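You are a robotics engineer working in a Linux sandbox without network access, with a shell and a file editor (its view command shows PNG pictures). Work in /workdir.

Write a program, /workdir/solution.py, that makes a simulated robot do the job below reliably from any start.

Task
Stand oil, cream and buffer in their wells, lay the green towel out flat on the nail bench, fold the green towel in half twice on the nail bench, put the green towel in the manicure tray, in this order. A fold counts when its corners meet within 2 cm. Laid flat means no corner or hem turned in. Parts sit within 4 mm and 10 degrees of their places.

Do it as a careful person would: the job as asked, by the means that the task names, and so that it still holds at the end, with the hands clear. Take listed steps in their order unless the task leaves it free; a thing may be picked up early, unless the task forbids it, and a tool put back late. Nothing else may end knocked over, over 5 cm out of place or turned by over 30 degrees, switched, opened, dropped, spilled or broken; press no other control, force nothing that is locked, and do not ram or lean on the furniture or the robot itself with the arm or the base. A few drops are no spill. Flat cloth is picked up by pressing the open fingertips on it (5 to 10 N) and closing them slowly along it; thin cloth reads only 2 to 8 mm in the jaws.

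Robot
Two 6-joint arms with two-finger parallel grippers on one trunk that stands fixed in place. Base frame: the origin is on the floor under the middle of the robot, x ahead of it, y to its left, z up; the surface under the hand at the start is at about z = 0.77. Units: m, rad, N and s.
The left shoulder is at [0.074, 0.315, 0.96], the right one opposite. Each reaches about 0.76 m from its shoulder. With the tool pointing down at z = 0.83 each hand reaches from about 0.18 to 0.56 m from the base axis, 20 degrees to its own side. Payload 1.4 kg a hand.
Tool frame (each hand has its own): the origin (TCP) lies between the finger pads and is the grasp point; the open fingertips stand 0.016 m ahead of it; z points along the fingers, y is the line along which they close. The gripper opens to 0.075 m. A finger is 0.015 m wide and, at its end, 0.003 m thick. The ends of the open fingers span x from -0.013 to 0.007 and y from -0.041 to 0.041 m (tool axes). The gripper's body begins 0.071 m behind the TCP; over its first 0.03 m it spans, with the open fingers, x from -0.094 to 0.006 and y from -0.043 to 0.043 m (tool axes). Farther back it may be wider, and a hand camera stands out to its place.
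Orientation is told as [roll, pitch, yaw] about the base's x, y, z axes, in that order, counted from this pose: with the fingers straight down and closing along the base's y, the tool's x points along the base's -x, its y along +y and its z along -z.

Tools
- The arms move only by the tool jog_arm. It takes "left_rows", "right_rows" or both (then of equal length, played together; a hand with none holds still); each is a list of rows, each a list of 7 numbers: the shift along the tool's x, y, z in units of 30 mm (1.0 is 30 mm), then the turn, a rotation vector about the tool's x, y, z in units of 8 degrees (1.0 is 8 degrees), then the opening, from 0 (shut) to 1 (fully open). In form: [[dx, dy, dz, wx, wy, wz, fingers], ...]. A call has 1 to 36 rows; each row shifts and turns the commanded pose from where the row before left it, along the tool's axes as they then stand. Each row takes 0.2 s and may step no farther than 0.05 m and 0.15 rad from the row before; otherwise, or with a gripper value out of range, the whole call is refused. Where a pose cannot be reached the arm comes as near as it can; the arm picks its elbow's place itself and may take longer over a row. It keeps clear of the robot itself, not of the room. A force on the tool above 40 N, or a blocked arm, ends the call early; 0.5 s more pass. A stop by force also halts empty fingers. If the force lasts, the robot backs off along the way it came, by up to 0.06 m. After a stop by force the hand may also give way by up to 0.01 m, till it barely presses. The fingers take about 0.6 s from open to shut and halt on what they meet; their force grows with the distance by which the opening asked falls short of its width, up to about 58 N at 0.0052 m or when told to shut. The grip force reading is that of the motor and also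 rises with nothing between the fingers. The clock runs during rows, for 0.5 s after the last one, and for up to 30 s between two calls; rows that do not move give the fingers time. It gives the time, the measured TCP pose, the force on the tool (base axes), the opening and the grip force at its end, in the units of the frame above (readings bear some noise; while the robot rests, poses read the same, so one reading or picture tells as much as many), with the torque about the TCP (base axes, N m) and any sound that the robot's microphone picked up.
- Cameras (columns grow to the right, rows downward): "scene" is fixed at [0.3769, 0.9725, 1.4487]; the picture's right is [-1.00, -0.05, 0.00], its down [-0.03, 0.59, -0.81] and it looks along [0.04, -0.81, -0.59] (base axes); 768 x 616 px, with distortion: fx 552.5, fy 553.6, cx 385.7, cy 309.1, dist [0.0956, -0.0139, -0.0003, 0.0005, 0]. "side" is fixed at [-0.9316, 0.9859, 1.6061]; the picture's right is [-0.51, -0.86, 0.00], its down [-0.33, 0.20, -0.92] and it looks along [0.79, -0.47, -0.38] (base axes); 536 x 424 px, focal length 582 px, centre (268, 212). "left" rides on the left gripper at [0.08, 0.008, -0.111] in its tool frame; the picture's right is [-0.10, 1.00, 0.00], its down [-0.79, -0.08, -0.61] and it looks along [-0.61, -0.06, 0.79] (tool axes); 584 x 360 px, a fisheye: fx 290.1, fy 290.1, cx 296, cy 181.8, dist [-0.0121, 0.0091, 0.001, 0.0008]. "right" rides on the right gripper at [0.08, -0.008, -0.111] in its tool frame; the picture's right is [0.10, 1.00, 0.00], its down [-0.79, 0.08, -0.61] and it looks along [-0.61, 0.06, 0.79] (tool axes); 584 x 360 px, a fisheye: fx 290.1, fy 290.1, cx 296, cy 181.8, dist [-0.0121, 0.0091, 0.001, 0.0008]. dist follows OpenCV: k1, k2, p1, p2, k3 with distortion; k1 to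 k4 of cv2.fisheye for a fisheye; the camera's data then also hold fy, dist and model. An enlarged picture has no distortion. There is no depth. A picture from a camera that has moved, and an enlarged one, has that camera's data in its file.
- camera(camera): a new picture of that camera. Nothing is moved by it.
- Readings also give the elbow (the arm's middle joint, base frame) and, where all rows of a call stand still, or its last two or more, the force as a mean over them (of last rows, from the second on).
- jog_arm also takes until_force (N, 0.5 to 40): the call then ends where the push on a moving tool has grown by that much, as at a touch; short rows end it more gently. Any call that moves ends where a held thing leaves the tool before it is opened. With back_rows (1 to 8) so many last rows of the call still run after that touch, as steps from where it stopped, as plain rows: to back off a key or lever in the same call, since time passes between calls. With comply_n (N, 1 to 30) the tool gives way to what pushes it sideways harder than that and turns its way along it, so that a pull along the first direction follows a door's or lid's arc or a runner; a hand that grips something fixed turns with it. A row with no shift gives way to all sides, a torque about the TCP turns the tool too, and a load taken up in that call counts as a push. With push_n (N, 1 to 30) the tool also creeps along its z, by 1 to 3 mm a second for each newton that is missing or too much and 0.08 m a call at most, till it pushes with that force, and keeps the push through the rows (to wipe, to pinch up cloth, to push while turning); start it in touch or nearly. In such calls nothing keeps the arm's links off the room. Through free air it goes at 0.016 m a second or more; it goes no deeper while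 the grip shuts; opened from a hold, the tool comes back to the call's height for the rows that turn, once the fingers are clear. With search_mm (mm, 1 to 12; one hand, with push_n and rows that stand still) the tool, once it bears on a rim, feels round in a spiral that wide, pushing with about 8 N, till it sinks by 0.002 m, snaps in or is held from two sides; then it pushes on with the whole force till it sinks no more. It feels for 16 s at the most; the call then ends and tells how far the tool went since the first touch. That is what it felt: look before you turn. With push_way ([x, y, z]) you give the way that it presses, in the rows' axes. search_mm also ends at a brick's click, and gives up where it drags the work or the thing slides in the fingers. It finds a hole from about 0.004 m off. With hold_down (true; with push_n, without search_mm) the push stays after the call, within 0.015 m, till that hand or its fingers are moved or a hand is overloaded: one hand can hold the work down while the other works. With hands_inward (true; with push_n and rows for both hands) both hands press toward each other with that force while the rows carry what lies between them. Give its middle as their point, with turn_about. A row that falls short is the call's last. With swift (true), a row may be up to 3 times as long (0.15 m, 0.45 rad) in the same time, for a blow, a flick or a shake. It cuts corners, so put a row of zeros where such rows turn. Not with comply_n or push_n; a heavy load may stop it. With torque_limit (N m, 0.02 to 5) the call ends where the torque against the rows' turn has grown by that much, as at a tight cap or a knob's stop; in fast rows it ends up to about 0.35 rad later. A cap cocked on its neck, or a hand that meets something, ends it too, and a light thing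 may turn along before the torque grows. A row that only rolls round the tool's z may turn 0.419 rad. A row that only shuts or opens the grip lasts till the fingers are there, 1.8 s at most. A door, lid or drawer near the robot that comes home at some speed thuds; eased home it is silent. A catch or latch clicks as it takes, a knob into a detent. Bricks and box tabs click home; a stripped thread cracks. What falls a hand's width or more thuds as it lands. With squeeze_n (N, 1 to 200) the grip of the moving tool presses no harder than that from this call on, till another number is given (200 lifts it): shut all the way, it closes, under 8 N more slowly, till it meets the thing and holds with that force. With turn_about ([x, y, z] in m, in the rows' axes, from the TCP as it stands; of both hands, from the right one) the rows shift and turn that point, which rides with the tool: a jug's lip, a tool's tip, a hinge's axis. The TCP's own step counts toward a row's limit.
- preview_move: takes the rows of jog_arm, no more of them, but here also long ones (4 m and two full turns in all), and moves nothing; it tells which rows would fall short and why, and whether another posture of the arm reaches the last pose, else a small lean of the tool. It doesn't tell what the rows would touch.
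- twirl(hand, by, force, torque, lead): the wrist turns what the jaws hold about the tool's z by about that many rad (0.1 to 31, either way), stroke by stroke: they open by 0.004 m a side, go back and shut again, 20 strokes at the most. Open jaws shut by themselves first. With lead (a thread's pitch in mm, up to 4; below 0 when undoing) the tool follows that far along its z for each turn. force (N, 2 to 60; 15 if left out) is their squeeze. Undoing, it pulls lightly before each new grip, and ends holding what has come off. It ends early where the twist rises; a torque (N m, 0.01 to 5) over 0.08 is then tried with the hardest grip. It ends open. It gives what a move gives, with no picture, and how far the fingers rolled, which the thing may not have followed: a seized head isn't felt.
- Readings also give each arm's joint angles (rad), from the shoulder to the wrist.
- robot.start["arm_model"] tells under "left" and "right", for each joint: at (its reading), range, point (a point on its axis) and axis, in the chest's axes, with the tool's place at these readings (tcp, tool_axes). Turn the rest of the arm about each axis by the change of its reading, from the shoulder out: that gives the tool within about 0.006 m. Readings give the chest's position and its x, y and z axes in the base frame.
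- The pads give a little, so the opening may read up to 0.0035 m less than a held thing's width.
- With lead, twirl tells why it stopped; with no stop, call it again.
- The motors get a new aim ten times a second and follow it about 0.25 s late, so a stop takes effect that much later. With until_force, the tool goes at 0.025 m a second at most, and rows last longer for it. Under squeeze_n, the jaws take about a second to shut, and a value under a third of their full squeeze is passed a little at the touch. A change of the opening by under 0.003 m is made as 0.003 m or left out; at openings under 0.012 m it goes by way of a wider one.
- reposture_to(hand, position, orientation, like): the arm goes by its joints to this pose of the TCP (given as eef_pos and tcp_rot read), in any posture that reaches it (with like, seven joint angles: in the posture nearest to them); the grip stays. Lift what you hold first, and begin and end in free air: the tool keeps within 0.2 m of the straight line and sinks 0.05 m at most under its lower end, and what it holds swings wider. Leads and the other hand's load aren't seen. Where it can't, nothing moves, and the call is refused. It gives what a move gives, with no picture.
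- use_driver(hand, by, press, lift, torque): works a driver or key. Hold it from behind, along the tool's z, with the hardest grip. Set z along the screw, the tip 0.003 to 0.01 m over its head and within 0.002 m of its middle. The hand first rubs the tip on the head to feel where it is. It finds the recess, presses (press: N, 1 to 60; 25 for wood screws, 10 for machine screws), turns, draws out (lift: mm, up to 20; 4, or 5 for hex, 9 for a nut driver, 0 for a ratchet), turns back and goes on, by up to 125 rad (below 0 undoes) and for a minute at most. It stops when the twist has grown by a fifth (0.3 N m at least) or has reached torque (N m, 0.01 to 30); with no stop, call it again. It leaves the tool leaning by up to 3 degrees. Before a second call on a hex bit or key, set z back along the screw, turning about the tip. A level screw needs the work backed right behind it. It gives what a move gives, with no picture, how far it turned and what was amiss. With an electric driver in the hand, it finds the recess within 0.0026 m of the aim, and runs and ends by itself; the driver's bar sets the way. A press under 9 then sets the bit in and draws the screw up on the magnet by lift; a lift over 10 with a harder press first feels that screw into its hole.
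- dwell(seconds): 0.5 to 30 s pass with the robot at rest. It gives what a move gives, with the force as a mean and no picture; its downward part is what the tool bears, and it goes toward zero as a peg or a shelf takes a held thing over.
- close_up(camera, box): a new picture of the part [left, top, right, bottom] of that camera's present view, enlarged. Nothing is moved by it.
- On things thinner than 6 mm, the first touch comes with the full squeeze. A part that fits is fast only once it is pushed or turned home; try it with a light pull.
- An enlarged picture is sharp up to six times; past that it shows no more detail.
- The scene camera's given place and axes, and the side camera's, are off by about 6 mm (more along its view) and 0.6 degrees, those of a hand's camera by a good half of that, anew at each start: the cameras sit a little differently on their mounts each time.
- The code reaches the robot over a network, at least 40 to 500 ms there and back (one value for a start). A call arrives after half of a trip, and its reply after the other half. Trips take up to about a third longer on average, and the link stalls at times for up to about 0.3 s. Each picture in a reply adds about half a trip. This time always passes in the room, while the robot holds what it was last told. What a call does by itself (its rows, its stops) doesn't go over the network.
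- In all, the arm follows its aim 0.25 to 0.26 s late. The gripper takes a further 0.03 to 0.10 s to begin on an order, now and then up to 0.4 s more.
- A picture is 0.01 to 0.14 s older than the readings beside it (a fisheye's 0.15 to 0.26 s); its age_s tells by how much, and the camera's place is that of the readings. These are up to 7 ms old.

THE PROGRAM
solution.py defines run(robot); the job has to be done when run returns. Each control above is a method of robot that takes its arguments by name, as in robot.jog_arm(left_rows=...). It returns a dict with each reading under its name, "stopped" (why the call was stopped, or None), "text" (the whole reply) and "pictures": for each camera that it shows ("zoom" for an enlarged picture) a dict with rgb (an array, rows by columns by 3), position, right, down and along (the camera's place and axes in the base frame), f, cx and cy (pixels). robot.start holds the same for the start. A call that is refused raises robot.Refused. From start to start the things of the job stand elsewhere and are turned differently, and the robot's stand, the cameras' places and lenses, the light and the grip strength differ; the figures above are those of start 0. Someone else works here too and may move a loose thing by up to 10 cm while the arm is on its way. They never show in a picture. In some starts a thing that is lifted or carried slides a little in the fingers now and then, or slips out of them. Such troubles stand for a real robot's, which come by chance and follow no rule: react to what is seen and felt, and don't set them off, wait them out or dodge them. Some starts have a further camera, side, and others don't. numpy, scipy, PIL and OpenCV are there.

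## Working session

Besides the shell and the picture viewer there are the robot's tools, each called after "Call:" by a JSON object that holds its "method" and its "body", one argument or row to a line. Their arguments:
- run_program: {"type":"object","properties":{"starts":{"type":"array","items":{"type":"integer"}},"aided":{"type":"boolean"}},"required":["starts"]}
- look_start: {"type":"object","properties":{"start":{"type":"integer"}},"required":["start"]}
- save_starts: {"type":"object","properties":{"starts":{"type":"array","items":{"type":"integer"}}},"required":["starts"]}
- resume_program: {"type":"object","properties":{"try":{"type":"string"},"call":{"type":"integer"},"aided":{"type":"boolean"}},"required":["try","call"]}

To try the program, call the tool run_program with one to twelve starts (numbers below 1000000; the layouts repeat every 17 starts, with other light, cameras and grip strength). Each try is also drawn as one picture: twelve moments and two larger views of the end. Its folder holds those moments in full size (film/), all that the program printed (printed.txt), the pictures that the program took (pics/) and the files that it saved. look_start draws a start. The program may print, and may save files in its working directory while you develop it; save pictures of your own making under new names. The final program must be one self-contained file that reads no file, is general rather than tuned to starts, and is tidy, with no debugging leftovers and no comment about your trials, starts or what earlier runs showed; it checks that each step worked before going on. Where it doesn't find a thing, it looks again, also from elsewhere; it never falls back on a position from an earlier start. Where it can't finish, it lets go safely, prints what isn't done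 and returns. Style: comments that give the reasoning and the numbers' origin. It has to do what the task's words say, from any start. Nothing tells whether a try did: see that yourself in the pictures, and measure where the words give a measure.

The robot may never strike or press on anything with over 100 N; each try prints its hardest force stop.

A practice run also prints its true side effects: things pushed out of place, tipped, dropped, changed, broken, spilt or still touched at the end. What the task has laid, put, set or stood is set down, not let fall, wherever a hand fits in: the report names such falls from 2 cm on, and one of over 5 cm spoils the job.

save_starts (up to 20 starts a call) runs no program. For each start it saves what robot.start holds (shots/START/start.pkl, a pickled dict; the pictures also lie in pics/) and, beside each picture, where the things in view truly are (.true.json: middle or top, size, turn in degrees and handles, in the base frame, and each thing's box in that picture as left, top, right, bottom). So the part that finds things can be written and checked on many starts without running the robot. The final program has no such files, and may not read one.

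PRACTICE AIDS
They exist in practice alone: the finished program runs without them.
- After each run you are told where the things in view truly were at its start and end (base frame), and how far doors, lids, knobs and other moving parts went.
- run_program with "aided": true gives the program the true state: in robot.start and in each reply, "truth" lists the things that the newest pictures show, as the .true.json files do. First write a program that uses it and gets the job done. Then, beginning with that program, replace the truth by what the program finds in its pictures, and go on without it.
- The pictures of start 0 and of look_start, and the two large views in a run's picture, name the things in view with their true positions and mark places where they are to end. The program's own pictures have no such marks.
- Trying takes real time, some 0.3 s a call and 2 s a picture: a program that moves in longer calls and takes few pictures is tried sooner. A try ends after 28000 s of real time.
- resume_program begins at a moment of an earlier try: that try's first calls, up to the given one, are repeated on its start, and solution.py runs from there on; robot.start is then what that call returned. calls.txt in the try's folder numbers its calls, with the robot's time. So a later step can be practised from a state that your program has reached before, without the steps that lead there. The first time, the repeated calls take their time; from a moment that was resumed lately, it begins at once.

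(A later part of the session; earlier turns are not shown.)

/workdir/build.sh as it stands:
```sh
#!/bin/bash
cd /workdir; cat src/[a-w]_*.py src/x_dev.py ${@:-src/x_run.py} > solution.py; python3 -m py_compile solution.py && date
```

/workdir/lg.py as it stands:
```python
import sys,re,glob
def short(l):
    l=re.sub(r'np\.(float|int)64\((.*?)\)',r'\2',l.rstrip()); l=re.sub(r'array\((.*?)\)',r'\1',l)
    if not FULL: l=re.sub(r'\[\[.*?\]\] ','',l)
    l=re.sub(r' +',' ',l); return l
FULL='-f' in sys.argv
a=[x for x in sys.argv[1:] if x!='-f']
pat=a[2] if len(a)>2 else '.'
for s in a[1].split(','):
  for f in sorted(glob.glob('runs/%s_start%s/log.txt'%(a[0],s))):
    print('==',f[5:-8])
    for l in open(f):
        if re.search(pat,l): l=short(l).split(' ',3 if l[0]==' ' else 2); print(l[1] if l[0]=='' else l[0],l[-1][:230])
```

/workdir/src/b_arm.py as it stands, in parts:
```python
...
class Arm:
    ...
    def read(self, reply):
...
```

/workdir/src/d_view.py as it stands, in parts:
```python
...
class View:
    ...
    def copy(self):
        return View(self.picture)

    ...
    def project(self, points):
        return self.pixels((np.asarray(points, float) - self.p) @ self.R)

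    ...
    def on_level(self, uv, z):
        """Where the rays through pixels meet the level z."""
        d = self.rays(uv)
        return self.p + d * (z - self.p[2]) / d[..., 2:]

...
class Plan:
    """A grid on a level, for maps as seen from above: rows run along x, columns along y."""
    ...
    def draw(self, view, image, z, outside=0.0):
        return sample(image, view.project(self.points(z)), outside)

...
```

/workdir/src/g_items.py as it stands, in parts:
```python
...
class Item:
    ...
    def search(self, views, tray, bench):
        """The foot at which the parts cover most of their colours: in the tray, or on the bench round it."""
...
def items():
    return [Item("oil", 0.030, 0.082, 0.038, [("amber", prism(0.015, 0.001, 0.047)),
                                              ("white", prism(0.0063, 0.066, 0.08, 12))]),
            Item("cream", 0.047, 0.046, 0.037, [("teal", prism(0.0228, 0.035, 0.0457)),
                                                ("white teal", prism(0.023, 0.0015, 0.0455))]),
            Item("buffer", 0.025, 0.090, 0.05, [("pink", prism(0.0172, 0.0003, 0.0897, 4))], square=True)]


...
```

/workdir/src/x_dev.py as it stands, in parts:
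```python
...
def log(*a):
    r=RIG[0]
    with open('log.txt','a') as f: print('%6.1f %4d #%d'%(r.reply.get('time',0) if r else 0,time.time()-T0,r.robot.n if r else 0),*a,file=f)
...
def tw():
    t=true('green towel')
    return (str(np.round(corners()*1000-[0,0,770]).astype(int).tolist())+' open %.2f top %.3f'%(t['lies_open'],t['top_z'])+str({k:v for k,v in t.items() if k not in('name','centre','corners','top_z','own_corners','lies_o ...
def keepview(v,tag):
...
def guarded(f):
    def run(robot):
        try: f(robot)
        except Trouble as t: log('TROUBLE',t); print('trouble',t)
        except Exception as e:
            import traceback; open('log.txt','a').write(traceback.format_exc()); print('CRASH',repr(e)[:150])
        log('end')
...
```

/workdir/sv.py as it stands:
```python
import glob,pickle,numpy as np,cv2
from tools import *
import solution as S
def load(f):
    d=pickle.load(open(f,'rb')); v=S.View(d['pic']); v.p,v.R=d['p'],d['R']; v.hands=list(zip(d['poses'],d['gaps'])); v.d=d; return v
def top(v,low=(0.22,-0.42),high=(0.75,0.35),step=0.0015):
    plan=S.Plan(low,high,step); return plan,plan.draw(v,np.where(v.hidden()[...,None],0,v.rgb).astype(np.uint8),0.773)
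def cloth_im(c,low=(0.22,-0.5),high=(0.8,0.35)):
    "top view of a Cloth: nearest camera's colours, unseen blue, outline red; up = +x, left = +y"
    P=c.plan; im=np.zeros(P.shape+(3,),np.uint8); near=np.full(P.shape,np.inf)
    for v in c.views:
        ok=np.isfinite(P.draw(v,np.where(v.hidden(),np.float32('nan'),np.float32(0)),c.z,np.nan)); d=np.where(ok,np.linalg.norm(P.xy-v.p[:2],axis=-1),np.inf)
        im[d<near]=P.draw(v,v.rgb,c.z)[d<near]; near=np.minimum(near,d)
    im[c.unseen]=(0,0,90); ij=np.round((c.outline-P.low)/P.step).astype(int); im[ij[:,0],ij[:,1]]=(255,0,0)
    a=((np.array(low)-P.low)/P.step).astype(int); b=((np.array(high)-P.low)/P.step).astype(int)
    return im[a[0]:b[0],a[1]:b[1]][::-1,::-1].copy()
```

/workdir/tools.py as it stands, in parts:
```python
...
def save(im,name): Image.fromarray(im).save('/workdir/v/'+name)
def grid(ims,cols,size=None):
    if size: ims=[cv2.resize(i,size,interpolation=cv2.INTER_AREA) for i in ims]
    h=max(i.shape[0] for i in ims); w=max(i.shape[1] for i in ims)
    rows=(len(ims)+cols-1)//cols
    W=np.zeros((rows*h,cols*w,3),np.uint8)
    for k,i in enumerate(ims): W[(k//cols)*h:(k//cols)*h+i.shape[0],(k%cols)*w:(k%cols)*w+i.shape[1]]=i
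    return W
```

Call:
{"method": "run_program", "body": {
  "starts": [1,2,10,15],
  "aided": true
}}

```text
start 1: the program ran to its end; ended at 87 s after 43 calls; force stops 0; side effects: wj towel is still touched; picture: runs/016_start1/film.png
truly, at the start (base frame, m): manicure tray middle [0.469, 0.364, 0.781], turned 91.0 degrees; cuticle oil middle [0.528, 0.44, 0.817], turned 101.0 degrees; hand cream middle [0.515, 0.295, 0.799], turned 76.0 degrees; nail buffer middle [0.544, 0.37, 0.821], turned 103.0 degrees; green towel middle [0.411, -0.439, 0.797], its own corners [[0.45, -0.378, 0.773], [0.304, -0.426, 0.773], [0.338, -0.396, 0.825], [0.535, -0.52, 0.805]], 22% lying open; nail bench top [0.522, -0.085, 0.77], turned -90.0 degrees; manicure tray top [0.499, 0.365, 0.776], turned 91.0 degrees; wax pot middle [0.432, 0.69, 0.804], turned -90.0 degrees; make-up mirror middle [0.682, 0.355, 0.995], turned -90.0 degrees
truly, at the end (base frame, m): manicure tray middle [0.469, 0.364, 0.781], turned 91.0 degrees; cuticle oil middle [0.528, 0.44, 0.817], turned 101.0 degrees; hand cream middle [0.515, 0.295, 0.799], turned 76.0 degrees; nail buffer middle [0.544, 0.37, 0.821], turned 103.0 degrees; green towel middle [0.433, -0.292, 0.783], its own corners [[0.292, -0.462, 0.772], [0.433, -0.115, 0.772], [0.494, -0.116, 0.784], [0.388, -0.388, 0.814]], 48% lying open; nail bench top [0.522, -0.085, 0.77], turned -90.0 degrees; manicure tray top [0.499, 0.365, 0.776], turned 91.0 degrees; dust extractor switch middle [0.531, -0.59, 0.799], turned to -18.0 degrees (shut -18.0, open 18.0); dust extractor drawer middle [0.611, -0.455, 0.789], slid to -0.0 (shut 0.0, open 0.16); dust filter middle [0.622, -0.455, 0.798], turned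 -90.0 degrees; worn gel swatch middle [0.642, -0.455, 0.847], turned -90.0 degrees; dust extractor middle [0.642, -0.485, 0.807], turned -90.0 degrees; pink t-shirt middle [0.459, -0.709, 0.803], its own corners (two of the hem, then the upper outer ends) [[0.45, -0.629, 0.771], [0.46, -0.701, 0.771], [0.359, -0.757, 0.771], [0.531, -0.653, 0.771]], the middle of its top edge [0.434, -0.794, 0.775], 20% lying open; dull acrylic swatch middle [0.792, -0.175, 0.777], turned -90.0 degrees; painted swatch middle [0.792, -0.085, 0.777], turned -90.0 degrees; shine block middle [0.782, -0.255, 0.783], turned -86.0 degrees
truly, parts that move: dust extractor switch turns from -18 (shut) to 18 (open) degrees: -18 at the start, -18 to -18 on the way, -18 at the end; dust extractor drawer slides from 0 (shut) to 160 (open) mm: -0 at the start, -0 to -0 on the way, -0 at the end; nail drill switch slides from 0 (shut) to 12 (open) mm: -0 at the start, -0 to -0 on the way, -0 at the end
trouble a pose is out of the left arm's reach

start 2: the program ran to its end; ended at 117 s after 50 calls; force stops 0; side effects: wj towel is still touched; picture: runs/016_start2/film.png
truly, at the start (base frame, m): manicure tray middle [0.467, 0.395, 0.781], turned -90.0 degrees; cuticle oil middle [0.407, 0.32, 0.817], turned -80.0 degrees; hand cream middle [0.422, 0.465, 0.799], turned -105.0 degrees; nail buffer middle [0.392, 0.39, 0.821], turned -78.0 degrees; green towel middle [0.424, -0.235, 0.8], its own corners [[0.449, -0.172, 0.773], [0.315, -0.236, 0.773], [0.334, -0.213, 0.816], [0.54, -0.27, 0.845]], 21% lying open; nail bench top [0.522, 0.065, 0.77], turned -90.0 degrees; manicure tray top [0.437, 0.395, 0.776], turned -90.0 degrees
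truly, at the end (base frame, m): manicure tray middle [0.467, 0.395, 0.781], turned -90.0 degrees; cuticle oil middle [0.407, 0.32, 0.817], turned -80.0 degrees; hand cream middle [0.422, 0.465, 0.799], turned -105.0 degrees; nail buffer middle [0.392, 0.39, 0.821], turned -78.0 degrees; green towel middle [0.518, 0.039, 0.778], its own corners [[0.358, -0.092, 0.773], [0.533, 0.256, 0.783], [0.452, 0.187, 0.776], [0.57, -0.125, 0.792]], 60% lying open; nail bench top [0.522, 0.065, 0.77], turned -90.0 degrees; manicure tray top [0.437, 0.395, 0.776], turned -90.0 degrees; dust extractor drawer middle [0.611, -0.305, 0.789], slid to -0.0 (shut 0.0, open 0.16); dust filter middle [0.622, -0.305, 0.798], turned -90.0 degrees; worn gel swatch middle [0.642, -0.305, 0.847], turned -90.0 degrees; shine block middle [0.782, -0.105, 0.783], turned -86.0 degrees; dust extractor middle [0.642, -0.335, 0.807], turned -90.0 degrees; dull acrylic swatch middle [0.792, -0.025, 0.777], turned -90.0 degrees; dust extractor switch middle [0.531, -0.44, 0.799], turned to -18.0 degrees (shut -18.0, open 18.0); painted swatch middle [0.792, 0.065, 0.777], turned -90.0 degrees; dust extractor cord middle [0.798, -0.416, 0.791]
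truly, parts that move: dust extractor switch turns from -18 (shut) to 18 (open) degrees: -18 at the start, -18 to -18 on the way, -18 at the end; dust extractor drawer slides from 0 (shut) to 160 (open) mm: -0 at the start, -0 to -0 on the way, -0 at the end; nail drill switch slides from 0 (shut) to 12 (open) mm: -0 at the start, -0 to -0 on the way, -0 at the end; make-up mirror switch turns from -18 (shut) to 18 (open) degrees: -18 at the start, -18 to -18 on the way, -18 at the end
trouble the towel is not where it was expected

start 10: the program ran to its end; ended at 124 s after 58 calls; force stops 0; side effects: wj towel is still touched; picture: runs/016_start10/film.png
truly, at the start (base frame, m): manicure tray middle [0.561, 0.281, 0.781], turned -89.0 degrees; cuticle oil middle [0.503, 0.205, 0.817], turned -79.0 degrees; hand cream middle [0.515, 0.35, 0.799], turned -104.0 degrees; nail buffer middle [0.487, 0.274, 0.821], turned -77.0 degrees; green towel middle [0.508, -0.331, 0.798], its own corners [[0.554, -0.277, 0.773], [0.403, -0.32, 0.773], [0.422, -0.305, 0.813], [0.614, -0.394, 0.825]], 20% lying open; nail bench top [0.622, -0.035, 0.77], turned -90.0 degrees; manicure tray top [0.531, 0.28, 0.776], turned -89.0 degrees
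truly, at the end (base frame, m): manicure tray middle [0.561, 0.281, 0.781], turned -89.0 degrees; cuticle oil middle [0.503, 0.205, 0.817], turned -79.0 degrees; hand cream middle [0.515, 0.35, 0.799], turned -104.0 degrees; nail buffer middle [0.487, 0.274, 0.821], turned -77.0 degrees; green towel middle [0.533, -0.267, 0.786], its own corners [[0.556, -0.193, 0.773], [0.502, -0.369, 0.826], [0.411, -0.317, 0.775], [0.591, -0.079, 0.773]], 37% lying open; nail bench top [0.622, -0.035, 0.77], turned -90.0 degrees; manicure tray top [0.531, 0.28, 0.776], turned -89.0 degrees; dust extractor switch middle [0.631, -0.54, 0.799], turned to -18.0 degrees (shut -18.0, open 18.0); dust extractor drawer middle [0.711, -0.405, 0.789], slid to -0.0 (shut 0.0, open 0.16); dust filter middle [0.722, -0.405, 0.798], turned -90.0 degrees; worn gel swatch middle [0.742, -0.405, 0.847], turned -90.0 degrees; dust extractor middle [0.742, -0.435, 0.807], turned -90.0 degrees; pink t-shirt middle [0.558, -0.659, 0.803], its own corners (two of the hem, then the upper outer ends) [[0.55, -0.579, 0.771], [0.56, -0.651, 0.771], [0.459, -0.707, 0.771], [0.631, -0.603, 0.771]], the middle of its top edge [0.534, -0.744, 0.775], 20% lying open; dull acrylic swatch middle [0.892, -0.125, 0.777], turned -90.0 degrees; painted swatch middle [0.892, -0.035, 0.777], turned -90.0 degrees; shine block middle [0.882, -0.205, 0.783], turned -86.0 degrees
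truly, parts that move: dust extractor drawer slides from 0 (shut) to 160 (open) mm: -0 at the start, -0 to -0 on the way, -0 at the end; dust extractor switch turns from -18 (shut) to 18 (open) degrees: -18 at the start, -18 to -18 on the way, -18 at the end; nail drill switch slides from 0 (shut) to 12 (open) mm: -0 at the start, -0 to -0 on the way, -0 at the end
trouble a pose is out of the left arm's reach

start 15: the program ran to its end; ended at 182 s after 76 calls; force stops 0; side effects: wj towel is still touched; picture: runs/016_start15/film.png
truly, at the start (base frame, m): manicure tray middle [0.417, 0.245, 0.781], turned -90.0 degrees; cuticle oil middle [0.357, 0.17, 0.817], turned -80.0 degrees; hand cream middle [0.372, 0.315, 0.799], turned -105.0 degrees; nail buffer middle [0.342, 0.24, 0.821], turned -78.0 degrees; green towel middle [0.338, -0.339, 0.791], its own corners [[0.372, -0.274, 0.773], [0.219, -0.296, 0.754], [0.246, -0.302, 0.824], [0.485, -0.414, 0.792]], 27% lying open; nail bench top [0.472, -0.085, 0.77], turned -90.0 degrees; manicure tray top [0.387, 0.245, 0.776], turned -90.0 degrees; wax pot middle [0.382, 0.69, 0.804], turned -90.0 degrees; make-up mirror middle [0.632, 0.355, 0.995], turned -90.0 degrees; make-up mirror switch middle [0.593, 0.265, 0.811], turned to -18.0 degrees (shut -18.0, open 18.0); wax heater dial middle [0.501, 0.757, 0.81], turned to 0.0 degrees (shut 0.0, open 180.0)
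truly, at the end (base frame, m): manicure tray middle [0.417, 0.245, 0.781], turned -90.0 degrees; cuticle oil middle [0.357, 0.17, 0.817], turned -80.0 degrees; hand cream middle [0.372, 0.315, 0.799], turned -105.0 degrees; nail buffer middle [0.342, 0.24, 0.821], turned -78.0 degrees; green towel middle [0.396, -0.282, 0.78], its own corners [[0.316, -0.129, 0.773], [0.358, -0.445, 0.775], [0.301, -0.303, 0.773], [0.426, -0.114, 0.773]], 46% lying open; nail bench top [0.472, -0.085, 0.77], turned -90.0 degrees; manicure tray top [0.387, 0.245, 0.776], turned -90.0 degrees; dust extractor switch middle [0.481, -0.59, 0.799], turned to -18.0 degrees (shut -18.0, open 18.0); dust extractor drawer middle [0.561, -0.455, 0.789], slid to -0.0 (shut 0.0, open 0.16); dust filter middle [0.572, -0.455, 0.798], turned -90.0 degrees; worn gel swatch middle [0.592, -0.455, 0.847], turned -90.0 degrees; dust extractor middle [0.592, -0.485, 0.807], turned -90.0 degrees; pink t-shirt middle [0.408, -0.709, 0.803], its own corners (two of the hem, then the upper outer ends) [[0.4, -0.629, 0.771], [0.41, -0.701, 0.771], [0.309, -0.757, 0.771], [0.481, -0.653, 0.771]], the middle of its top edge [0.384, -0.794, 0.775], 20% lying open; dull acrylic swatch middle [0.742, -0.175, 0.777], turned -90.0 degrees; painted swatch middle [0.742, -0.085, 0.777], turned -90.0 degrees; shine block middle [0.732, -0.255, 0.783], turned -86.0 degrees
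truly, parts that move: make-up mirror switch turns from -18 (shut) to 18 (open) degrees: -18 at the start, -18 to -18 on the way, -18 at the end; wax heater dial turns from 0 (shut) to 180 (open) degrees: 0 at the start, 0 to 0 on the way, 0 at the end; dust extractor switch turns from -18 (shut) to 18 (open) degrees: -18 at the start, -18 to -18 on the way, -18 at the end; dust extractor drawer slides from 0 (shut) to 160 (open) mm: -0 at the start, -0 to -0 on the way, -0 at the end; nail drill switch slides from 0 (shut) to 12 (open) mm: -0 at the start, -0 to -0 on the way, -0 at the end
trouble a pose is out of the left arm's reach
```

```bash
cd /workdir && python3 - <<'E'
s=open('src/x_dev.py').read()
s=s.replace("""+str({k:v for k,v in t.items() if k not in('name','centre','corners','top_z','own_corners','lies_open')} or ''))""","""+str({k:v for k,v in t.items() if k not in('name','centre','corners','top_z','own_corners','lies_open','box')} or ''))""")
s=s.replace("except Trouble as t: log('TROUBLE',t); print('trouble',t)","except Trouble as t:\n            import traceback; log('TROUBLE',t,[f.name for f in traceback.extract_tb(t.__traceback__)][2:]); print('trouble',t)")
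open('src/x_dev.py','w').write(s)
E
sed -i "s/    if not FULL: l=/    l=re.sub(r\"\\\\{'box.*\",'',l)\n    if not FULL: l=/" lg.py; python3 lg.py 016 1,2,10,15 'hung|drag|corner|took|length|laid|hangs|flaps|TROU|inspect|stopped' -f | cut -c1-160
```

```text
== 016_start1
24.2 #14 took [('right', 6.4)] [[453, -363, 3], [297, -427, 3], [349, -432, 65], [524, -520, 35]] open 0.23 top 0.839
30.7 #15 hung 0.14 6.2 [[389, 11, 170], [428, -11, 313], [403, -5, 456], [509, 39, 210]] open 0.11 top 1.291
35.2 #16 dragged [[354, -172, 3], [355, -352, 3], [365, -471, 35], [489, -183, 3]] open 0.41 top 0.816
44.2 #22 corner right [ 353.3 -174. ] true off 2.2 pinch off [ -4. -34.] taken [ -5.4 -58. ]
57.5 #31 took [('right', 4.5)] [[359, -172, 3], [354, -351, 3], [380, -521, 5], [466, -186, 3]] open 0.41 top 0.819
62.9 #32 hung 0.14 4.2 [[400, -44, 382], [464, 57, 96], [487, 0, 111], [381, 87, 455]] open 0.14 top 1.289
67.3 #33 dragged [[285, -457, 2], [416, -66, 7], [485, -108, 15], [385, -393, 56]] open 0.51 top 0.826
72.8 #35 length 395.0 58.2
77.1 #38 corner left [423.8 -70.5] true off 7.9 pinch off [ 0. -34.] taken [ -1.4 -58. ]
86.2 #43 TROUBLE a pose is out of the left arm's reach
== 016_start2
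27.5 #14 took [('right', 11.7)] [[441, -163, 3], [320, -239, 3], [341, -255, 61], [544, -275, 74]] open 0.20 top 0.858
33.1 #15 hung 0.14 10.1 [[418, 207, 407], [458, 180, 328], [426, 128, 445], [361, 226, 332]] open 0.10 top 1.322
37.6 #16 dragged [[397, -232, 3], [334, -231, 7], [362, -358, 36], [392, -129, 4]] open 0.26 top 0.833
47.4 #22 corner right [ 390.8 -130.5] true off 2.5 pinch off [ 0. -33.] taken [ -1.4 -57. ]
58.6 #26 stopped: stopped in row 12 (right hand): the held thing left the tool; the commanded pose is now the measured one
66.6 #29 took [('right', 4.9)] [[397, -230, 3], [329, -231, 7], [364, -386, 3], [400, -161, 13]] open 0.29 top 0.831
72.9 #30 hung 0.14 4.7 [[412, 236, 269], [456, 115, 44], [417, 145, 141], [429, 191, 484]] open 0.13 top 1.281
77.7 #31 dragged [[329, -132, 3], [465, 101, 9], [430, 19, 8], [418, -305, 19]] open 0.50 top 0.811
82.6 #33 length 429.6 57.0
87.3 #36 corner left [468. 100.5] true off 3.4 pinch off [ 0. -34.] taken [ -1.4 -58. ]
100.1 #43 took [('left', 4.4)] [[328, -128, 3], [456, 64, 9], [430, 28, 11], [416, -289, 10]] open 0.46 top 0.811
104.0 #45 hangs [[250, -86, 82], [264, 216, 264], [230, 173, 230], [283, -132, 266]] open 0.39 top 1.065
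109.0 #46 laid out [[361, -92, 3], [558, 214, 15], [476, 183, 3], [573, -128, 24]] open 0.56 top 0.821
116.5 #50 TROUBLE the towel is not where it was expected
== 016_start10
23.2 #14 took [('right', 7.6)] [[576, -262, 3], [407, -323, 3], [441, -351, 59], [616, -391, 50]] open 0.21 top 0.851
29.1 #15 hung 0.14 7.3 [[506, 83, 189], [532, 35, 313], [524, 18, 432], [586, 7, 300]] open 0.11 top 1.317
33.8 #16 dragged [[526, -154, 3], [405, -341, 0], [453, -463, 39], [527, -301, 2]] open 0.38 top 0.839
42.6 #22 corner right [ 516.8 -160.5] true off 11.9 pinch off [ -2. -33.] taken [ -3.4 -57. ]
52.1 #28 took [('right', 11.2)] [[539, -190, 12], [405, -340, 0], [459, -500, 3], [529, -292, 2]] open 0.41 top 0.821
57.2 #29 hung 0.14 11.7 [[527, 91, 474], [499, 98, 120], [524, -14, 92], [511, 118, 424]] open 0.10 top 1.277
61.7 #30 dragged [[528, -404, 29], [510, -64, 5], [540, -104, 3], [529, -344, 8]] open 0.35 top 0.817
67.2 #32 length 365.6 57.1
82.2 #39 corner right [564.8 -63. ] true off 49.1 pinch off [ 0. -32.] taken [ -1.4 -56. ]
92.9 #46 took [('right', 7.3)] [[518, -453, 19], [549, -67, 47], [546, -93, 4], [533, -328, 8]] open 0.36 top 0.826
97.6 #47 hung 0.14 6.7 [[546, 24, 101], [496, 74, 446], [536, -25, 314], [582, 127, 47]] open 0.12 top 1.247
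102.0 #48 dragged [[562, -190, 3], [499, -399, 54], [418, -313, 5], [589, -40, 3]] open 0.40 top 0.825
107.3 #50 length 391.6 56.0
111.3 #53 corner left [586.5 -48. ] true off 8.2 pinch off [ -5. -32.] taken [-12.3 -54. ]
123.9 #58 TROUBLE a pose is out of the left arm's reach
== 016_start15
67.2 #31 took [('right', 11.5)] [[364, -262, 3], [220, -289, -29], [269, -344, 76], [486, -414, 22]] open 0.28 top 0.846
72.5 #32 hung 0.14 9.9 [[359, 54, 417], [342, -5, 303], [343, -42, 427], [414, 104, 356]] open 0.15 top 1.292
77.2 #33 dragged [[370, -365, 19], [262, -353, 6], [302, -490, 35], [408, -280, 5]] open 0.29 top 0.835
87.4 #39 corner right [ 404.3 -282. ] true off 4.1 pinch off [ -7. -32.] taken [-14.3 -54. ]
103.5 #45 took [('right', 6.2)] [[361, -356, 9], [262, -353, 7], [297, -508, 3], [396, -315, 13]] open 0.30 top 0.841
110.0 #46 hung 0.14 6.2 [[334, 40, 291], [399, -23, 77], [358, 77, 154], [369, 23, 459]] open 0.13 top 1.285
114.5 #47 dragged [[285, -298, 3], [378, -110, 12], [487, -121, 13], [349, -460, 9]] open 0.46 top 0.811
120.2 #49 length 356.5 55.9
136.1 #56 corner right [ 377.3 -106.5] true off 4.4 pinch off [ 0. -34.] taken [ -1.4 -58. ]
149.2 #63 took [('right', 4.4)] [[283, -300, 3], [378, -139, 16], [485, -118, 12], [349, -457, 19]] open 0.47 top 0.823
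155.1 #64 hung 0.14 4.1 [[308, 28, 138], [375, 21, 469], [337, 14, 304], [443, -9, 53]] open 0.15 top 1.287
160.0 #65 dragged [[312, -133, 6], [361, -460, 8], [302, -303, 3], [420, -75, 8]] open 0.49 top 0.807
165.8 #67 length 397.6 58.0
170.8 #70 corner left [424.5 -79.5] true off 6.0 pinch off [ -1. -32.] taken [ -2.4 -56. ]
181.2 #76 TROUBLE a pose is out of the left arm's reach
```

```bash
cd /workdir && cat > sh2.py <<'E'
"sh2.py RUN starts regex [cols]: top views (hand cameras) or plain pictures (scene), with true corners"
import sys,re
from sv import *
run,starts,pat=sys.argv[1:4]; ims=[]; RAW='-r' in sys.argv
for n in starts.split(','):
    for f in sorted(glob.glob(f'runs/{run}_start{n}/s[0-9]*.pkl')):
        if not re.search(pat,f.split('/')[-1]): continue
        v=load(f); t=v.d['towel']; C=np.array(t['own_corners'])@v.d['gauge'][0].T+v.d['gauge'][1] if t else None
        if v.d['cam']=='scene' or RAW:
            z=400/v.rgb.shape[1]; im=cv2.resize(v.rgb,None,fx=z,fy=z,interpolation=cv2.INTER_AREA)[:300].copy(); uv=v.project(C)*z if t else []
        else:
            c=v.on_level(v.project(v.p+v.R@[0,-0.3,1]),0.773); P=S.Plan((c[0]-0.14,c[1]-0.24),(c[0]+0.22,c[1]+0.24),0.0012)
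            im=P.draw(v,v.rgb,0.773)[::-1,::-1].copy(); uv=(np.array(P.shape)-1-(C[:,:2]-P.low)/P.step)[:,::-1] if t else []
        for k,q in enumerate(uv): cv2.putText(im,str(k),(int(q[0])-3,int(q[1])+4),0,0.4,(255,0,0),1)
        cv2.putText(im,n+' '+f.split('/')[-1][:-4]+' '+v.d['cam'][0],(4,14),0,0.5,(255,255,0),1); ims.append(im)
save(grid(ims,4),'a.png'); print(len(ims))
E
python3 sh2.py 016 1,2,10,15 'listcomp|survey|hang'
```

```text
18
```

View /workdir/v/a.png

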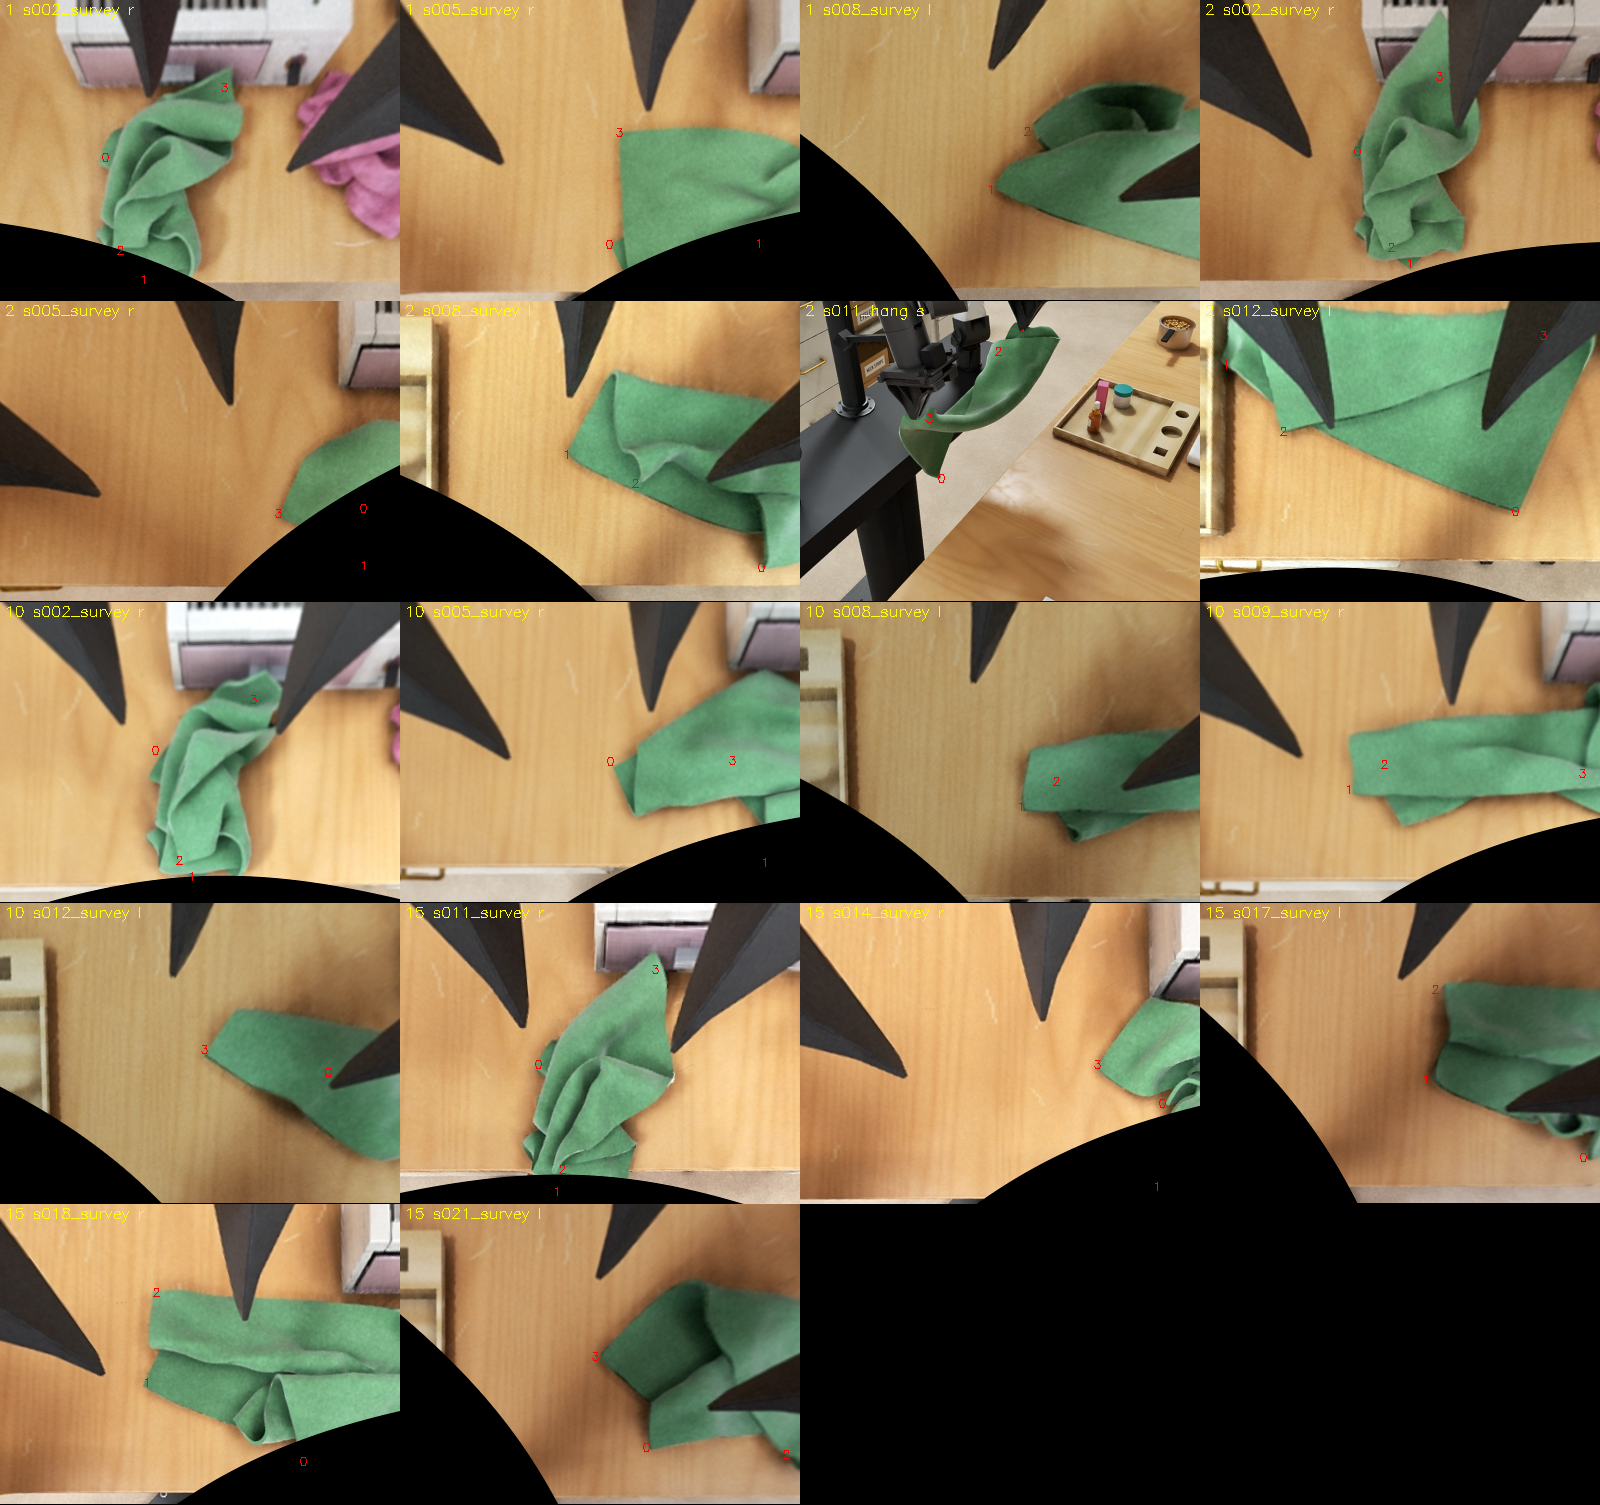

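```bash
cd /workdir && python3 sh2.py 016 1,2,10,15 'pinch|shut' -r; python3 lg.py 016 1,2,10,15 'press|shut' | cut -c1-130
```

```text
24
== 016_start1
15.2 #10 press right [-2. -0.4 13.6] [-1.3 0.6 17.1] lean 1 yaw -0 open 50
22.3 #13 shut right [ 1.8 -10.8 12.3] 7.8
51.9 #27 press right [ 0.6 -1.5 -2.3] [-1.3 0.6 13.7] lean 0 yaw -4 open 48
55.9 #30 shut right [ -0.3 -18.4 -2.4] 5.3
81.4 #40 press left [ 4.5 -4.9 3.7] [0.8 0.4 7.4] lean 24 yaw -3 open 48
86.2 #43 shut left [ 10.9 -24.1 4. ] 4.5
== 016_start2
19.2 #10 press right [-2.2 -0.6 19.6] [-1.7 -0.1 19.7] lean 0 yaw -0 open 50
25.2 #13 shut right [ -1.9 -13.4 20. ] 12.7
54.4 #25 press right [-1.3 0.4 4.5] [0.8 1.4 9.6] lean 0 yaw -4 open 48
64.6 #28 shut right [ -2.1 -13.5 5.9] 5.2
93.3 #39 press left [-1. -1.9 2.3] [ 3. -1.9 9.2] lean 1 yaw -4 open 48
97.8 #42 shut left [ -1.5 -17.7 2.3] 4.4
== 016_start10
17.0 #10 press right [-1.6 -1.5 15.4] [-1.4 -0.1 13.2] lean 0 yaw -0 open 50
21.5 #13 shut right [ 3.5 -11.7 12.9] 8.5
46.5 #24 press right [2.2 0.1 2.3] [3.8 0.3 7.5] lean 2 yaw -3 open 48
50.5 #27 shut right [ 3.1 -13.2 1.4] 11.5
87.3 #42 press right [1.3 1.5 4.6] [2.1 1.4 8.3] lean 21 yaw -3 open 48
91.4 #45 shut right [ 6. -9.4 3.5] 7.5
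115.2 #55 press left [10.1 -6.5 11.2] [0.5 0.2 4.7] lean 45 yaw -18 open 48
123.9 #58 shut left [ 10.4 -22.2 11.3] 5.1
== 016_start15
60.3 #27 press right [-3.4 -0.5 13. ] [-2.8 0.2 26.2] lean 1 yaw -0 open 50
64.8 #30 shut right [ -4.2 -15.1 12.4] 12.6
92.1 #41 press right [ 0.2 -1.1 2. ] [ 0.9 -0.5 11. ] lean 0 yaw -18 open 48
101.4 #44 shut right [-1.7 -9.8 2.5] 7.4
142.1 #59 press right [-1.4 0.3 2. ] [ 0.7 -0.8 10. ] lean 0 yaw -3 open 48
147.0 #62 shut right [-0.9 -7.9 1.8] 4.6
176.8 #73 press left [ 2.1 -3.8 6.6] [-1.5 1.4 7.4] lean 25 yaw -4 open 48
181.2 #76 shut left [ 11.1 -24.1 6.8] 3.9
```

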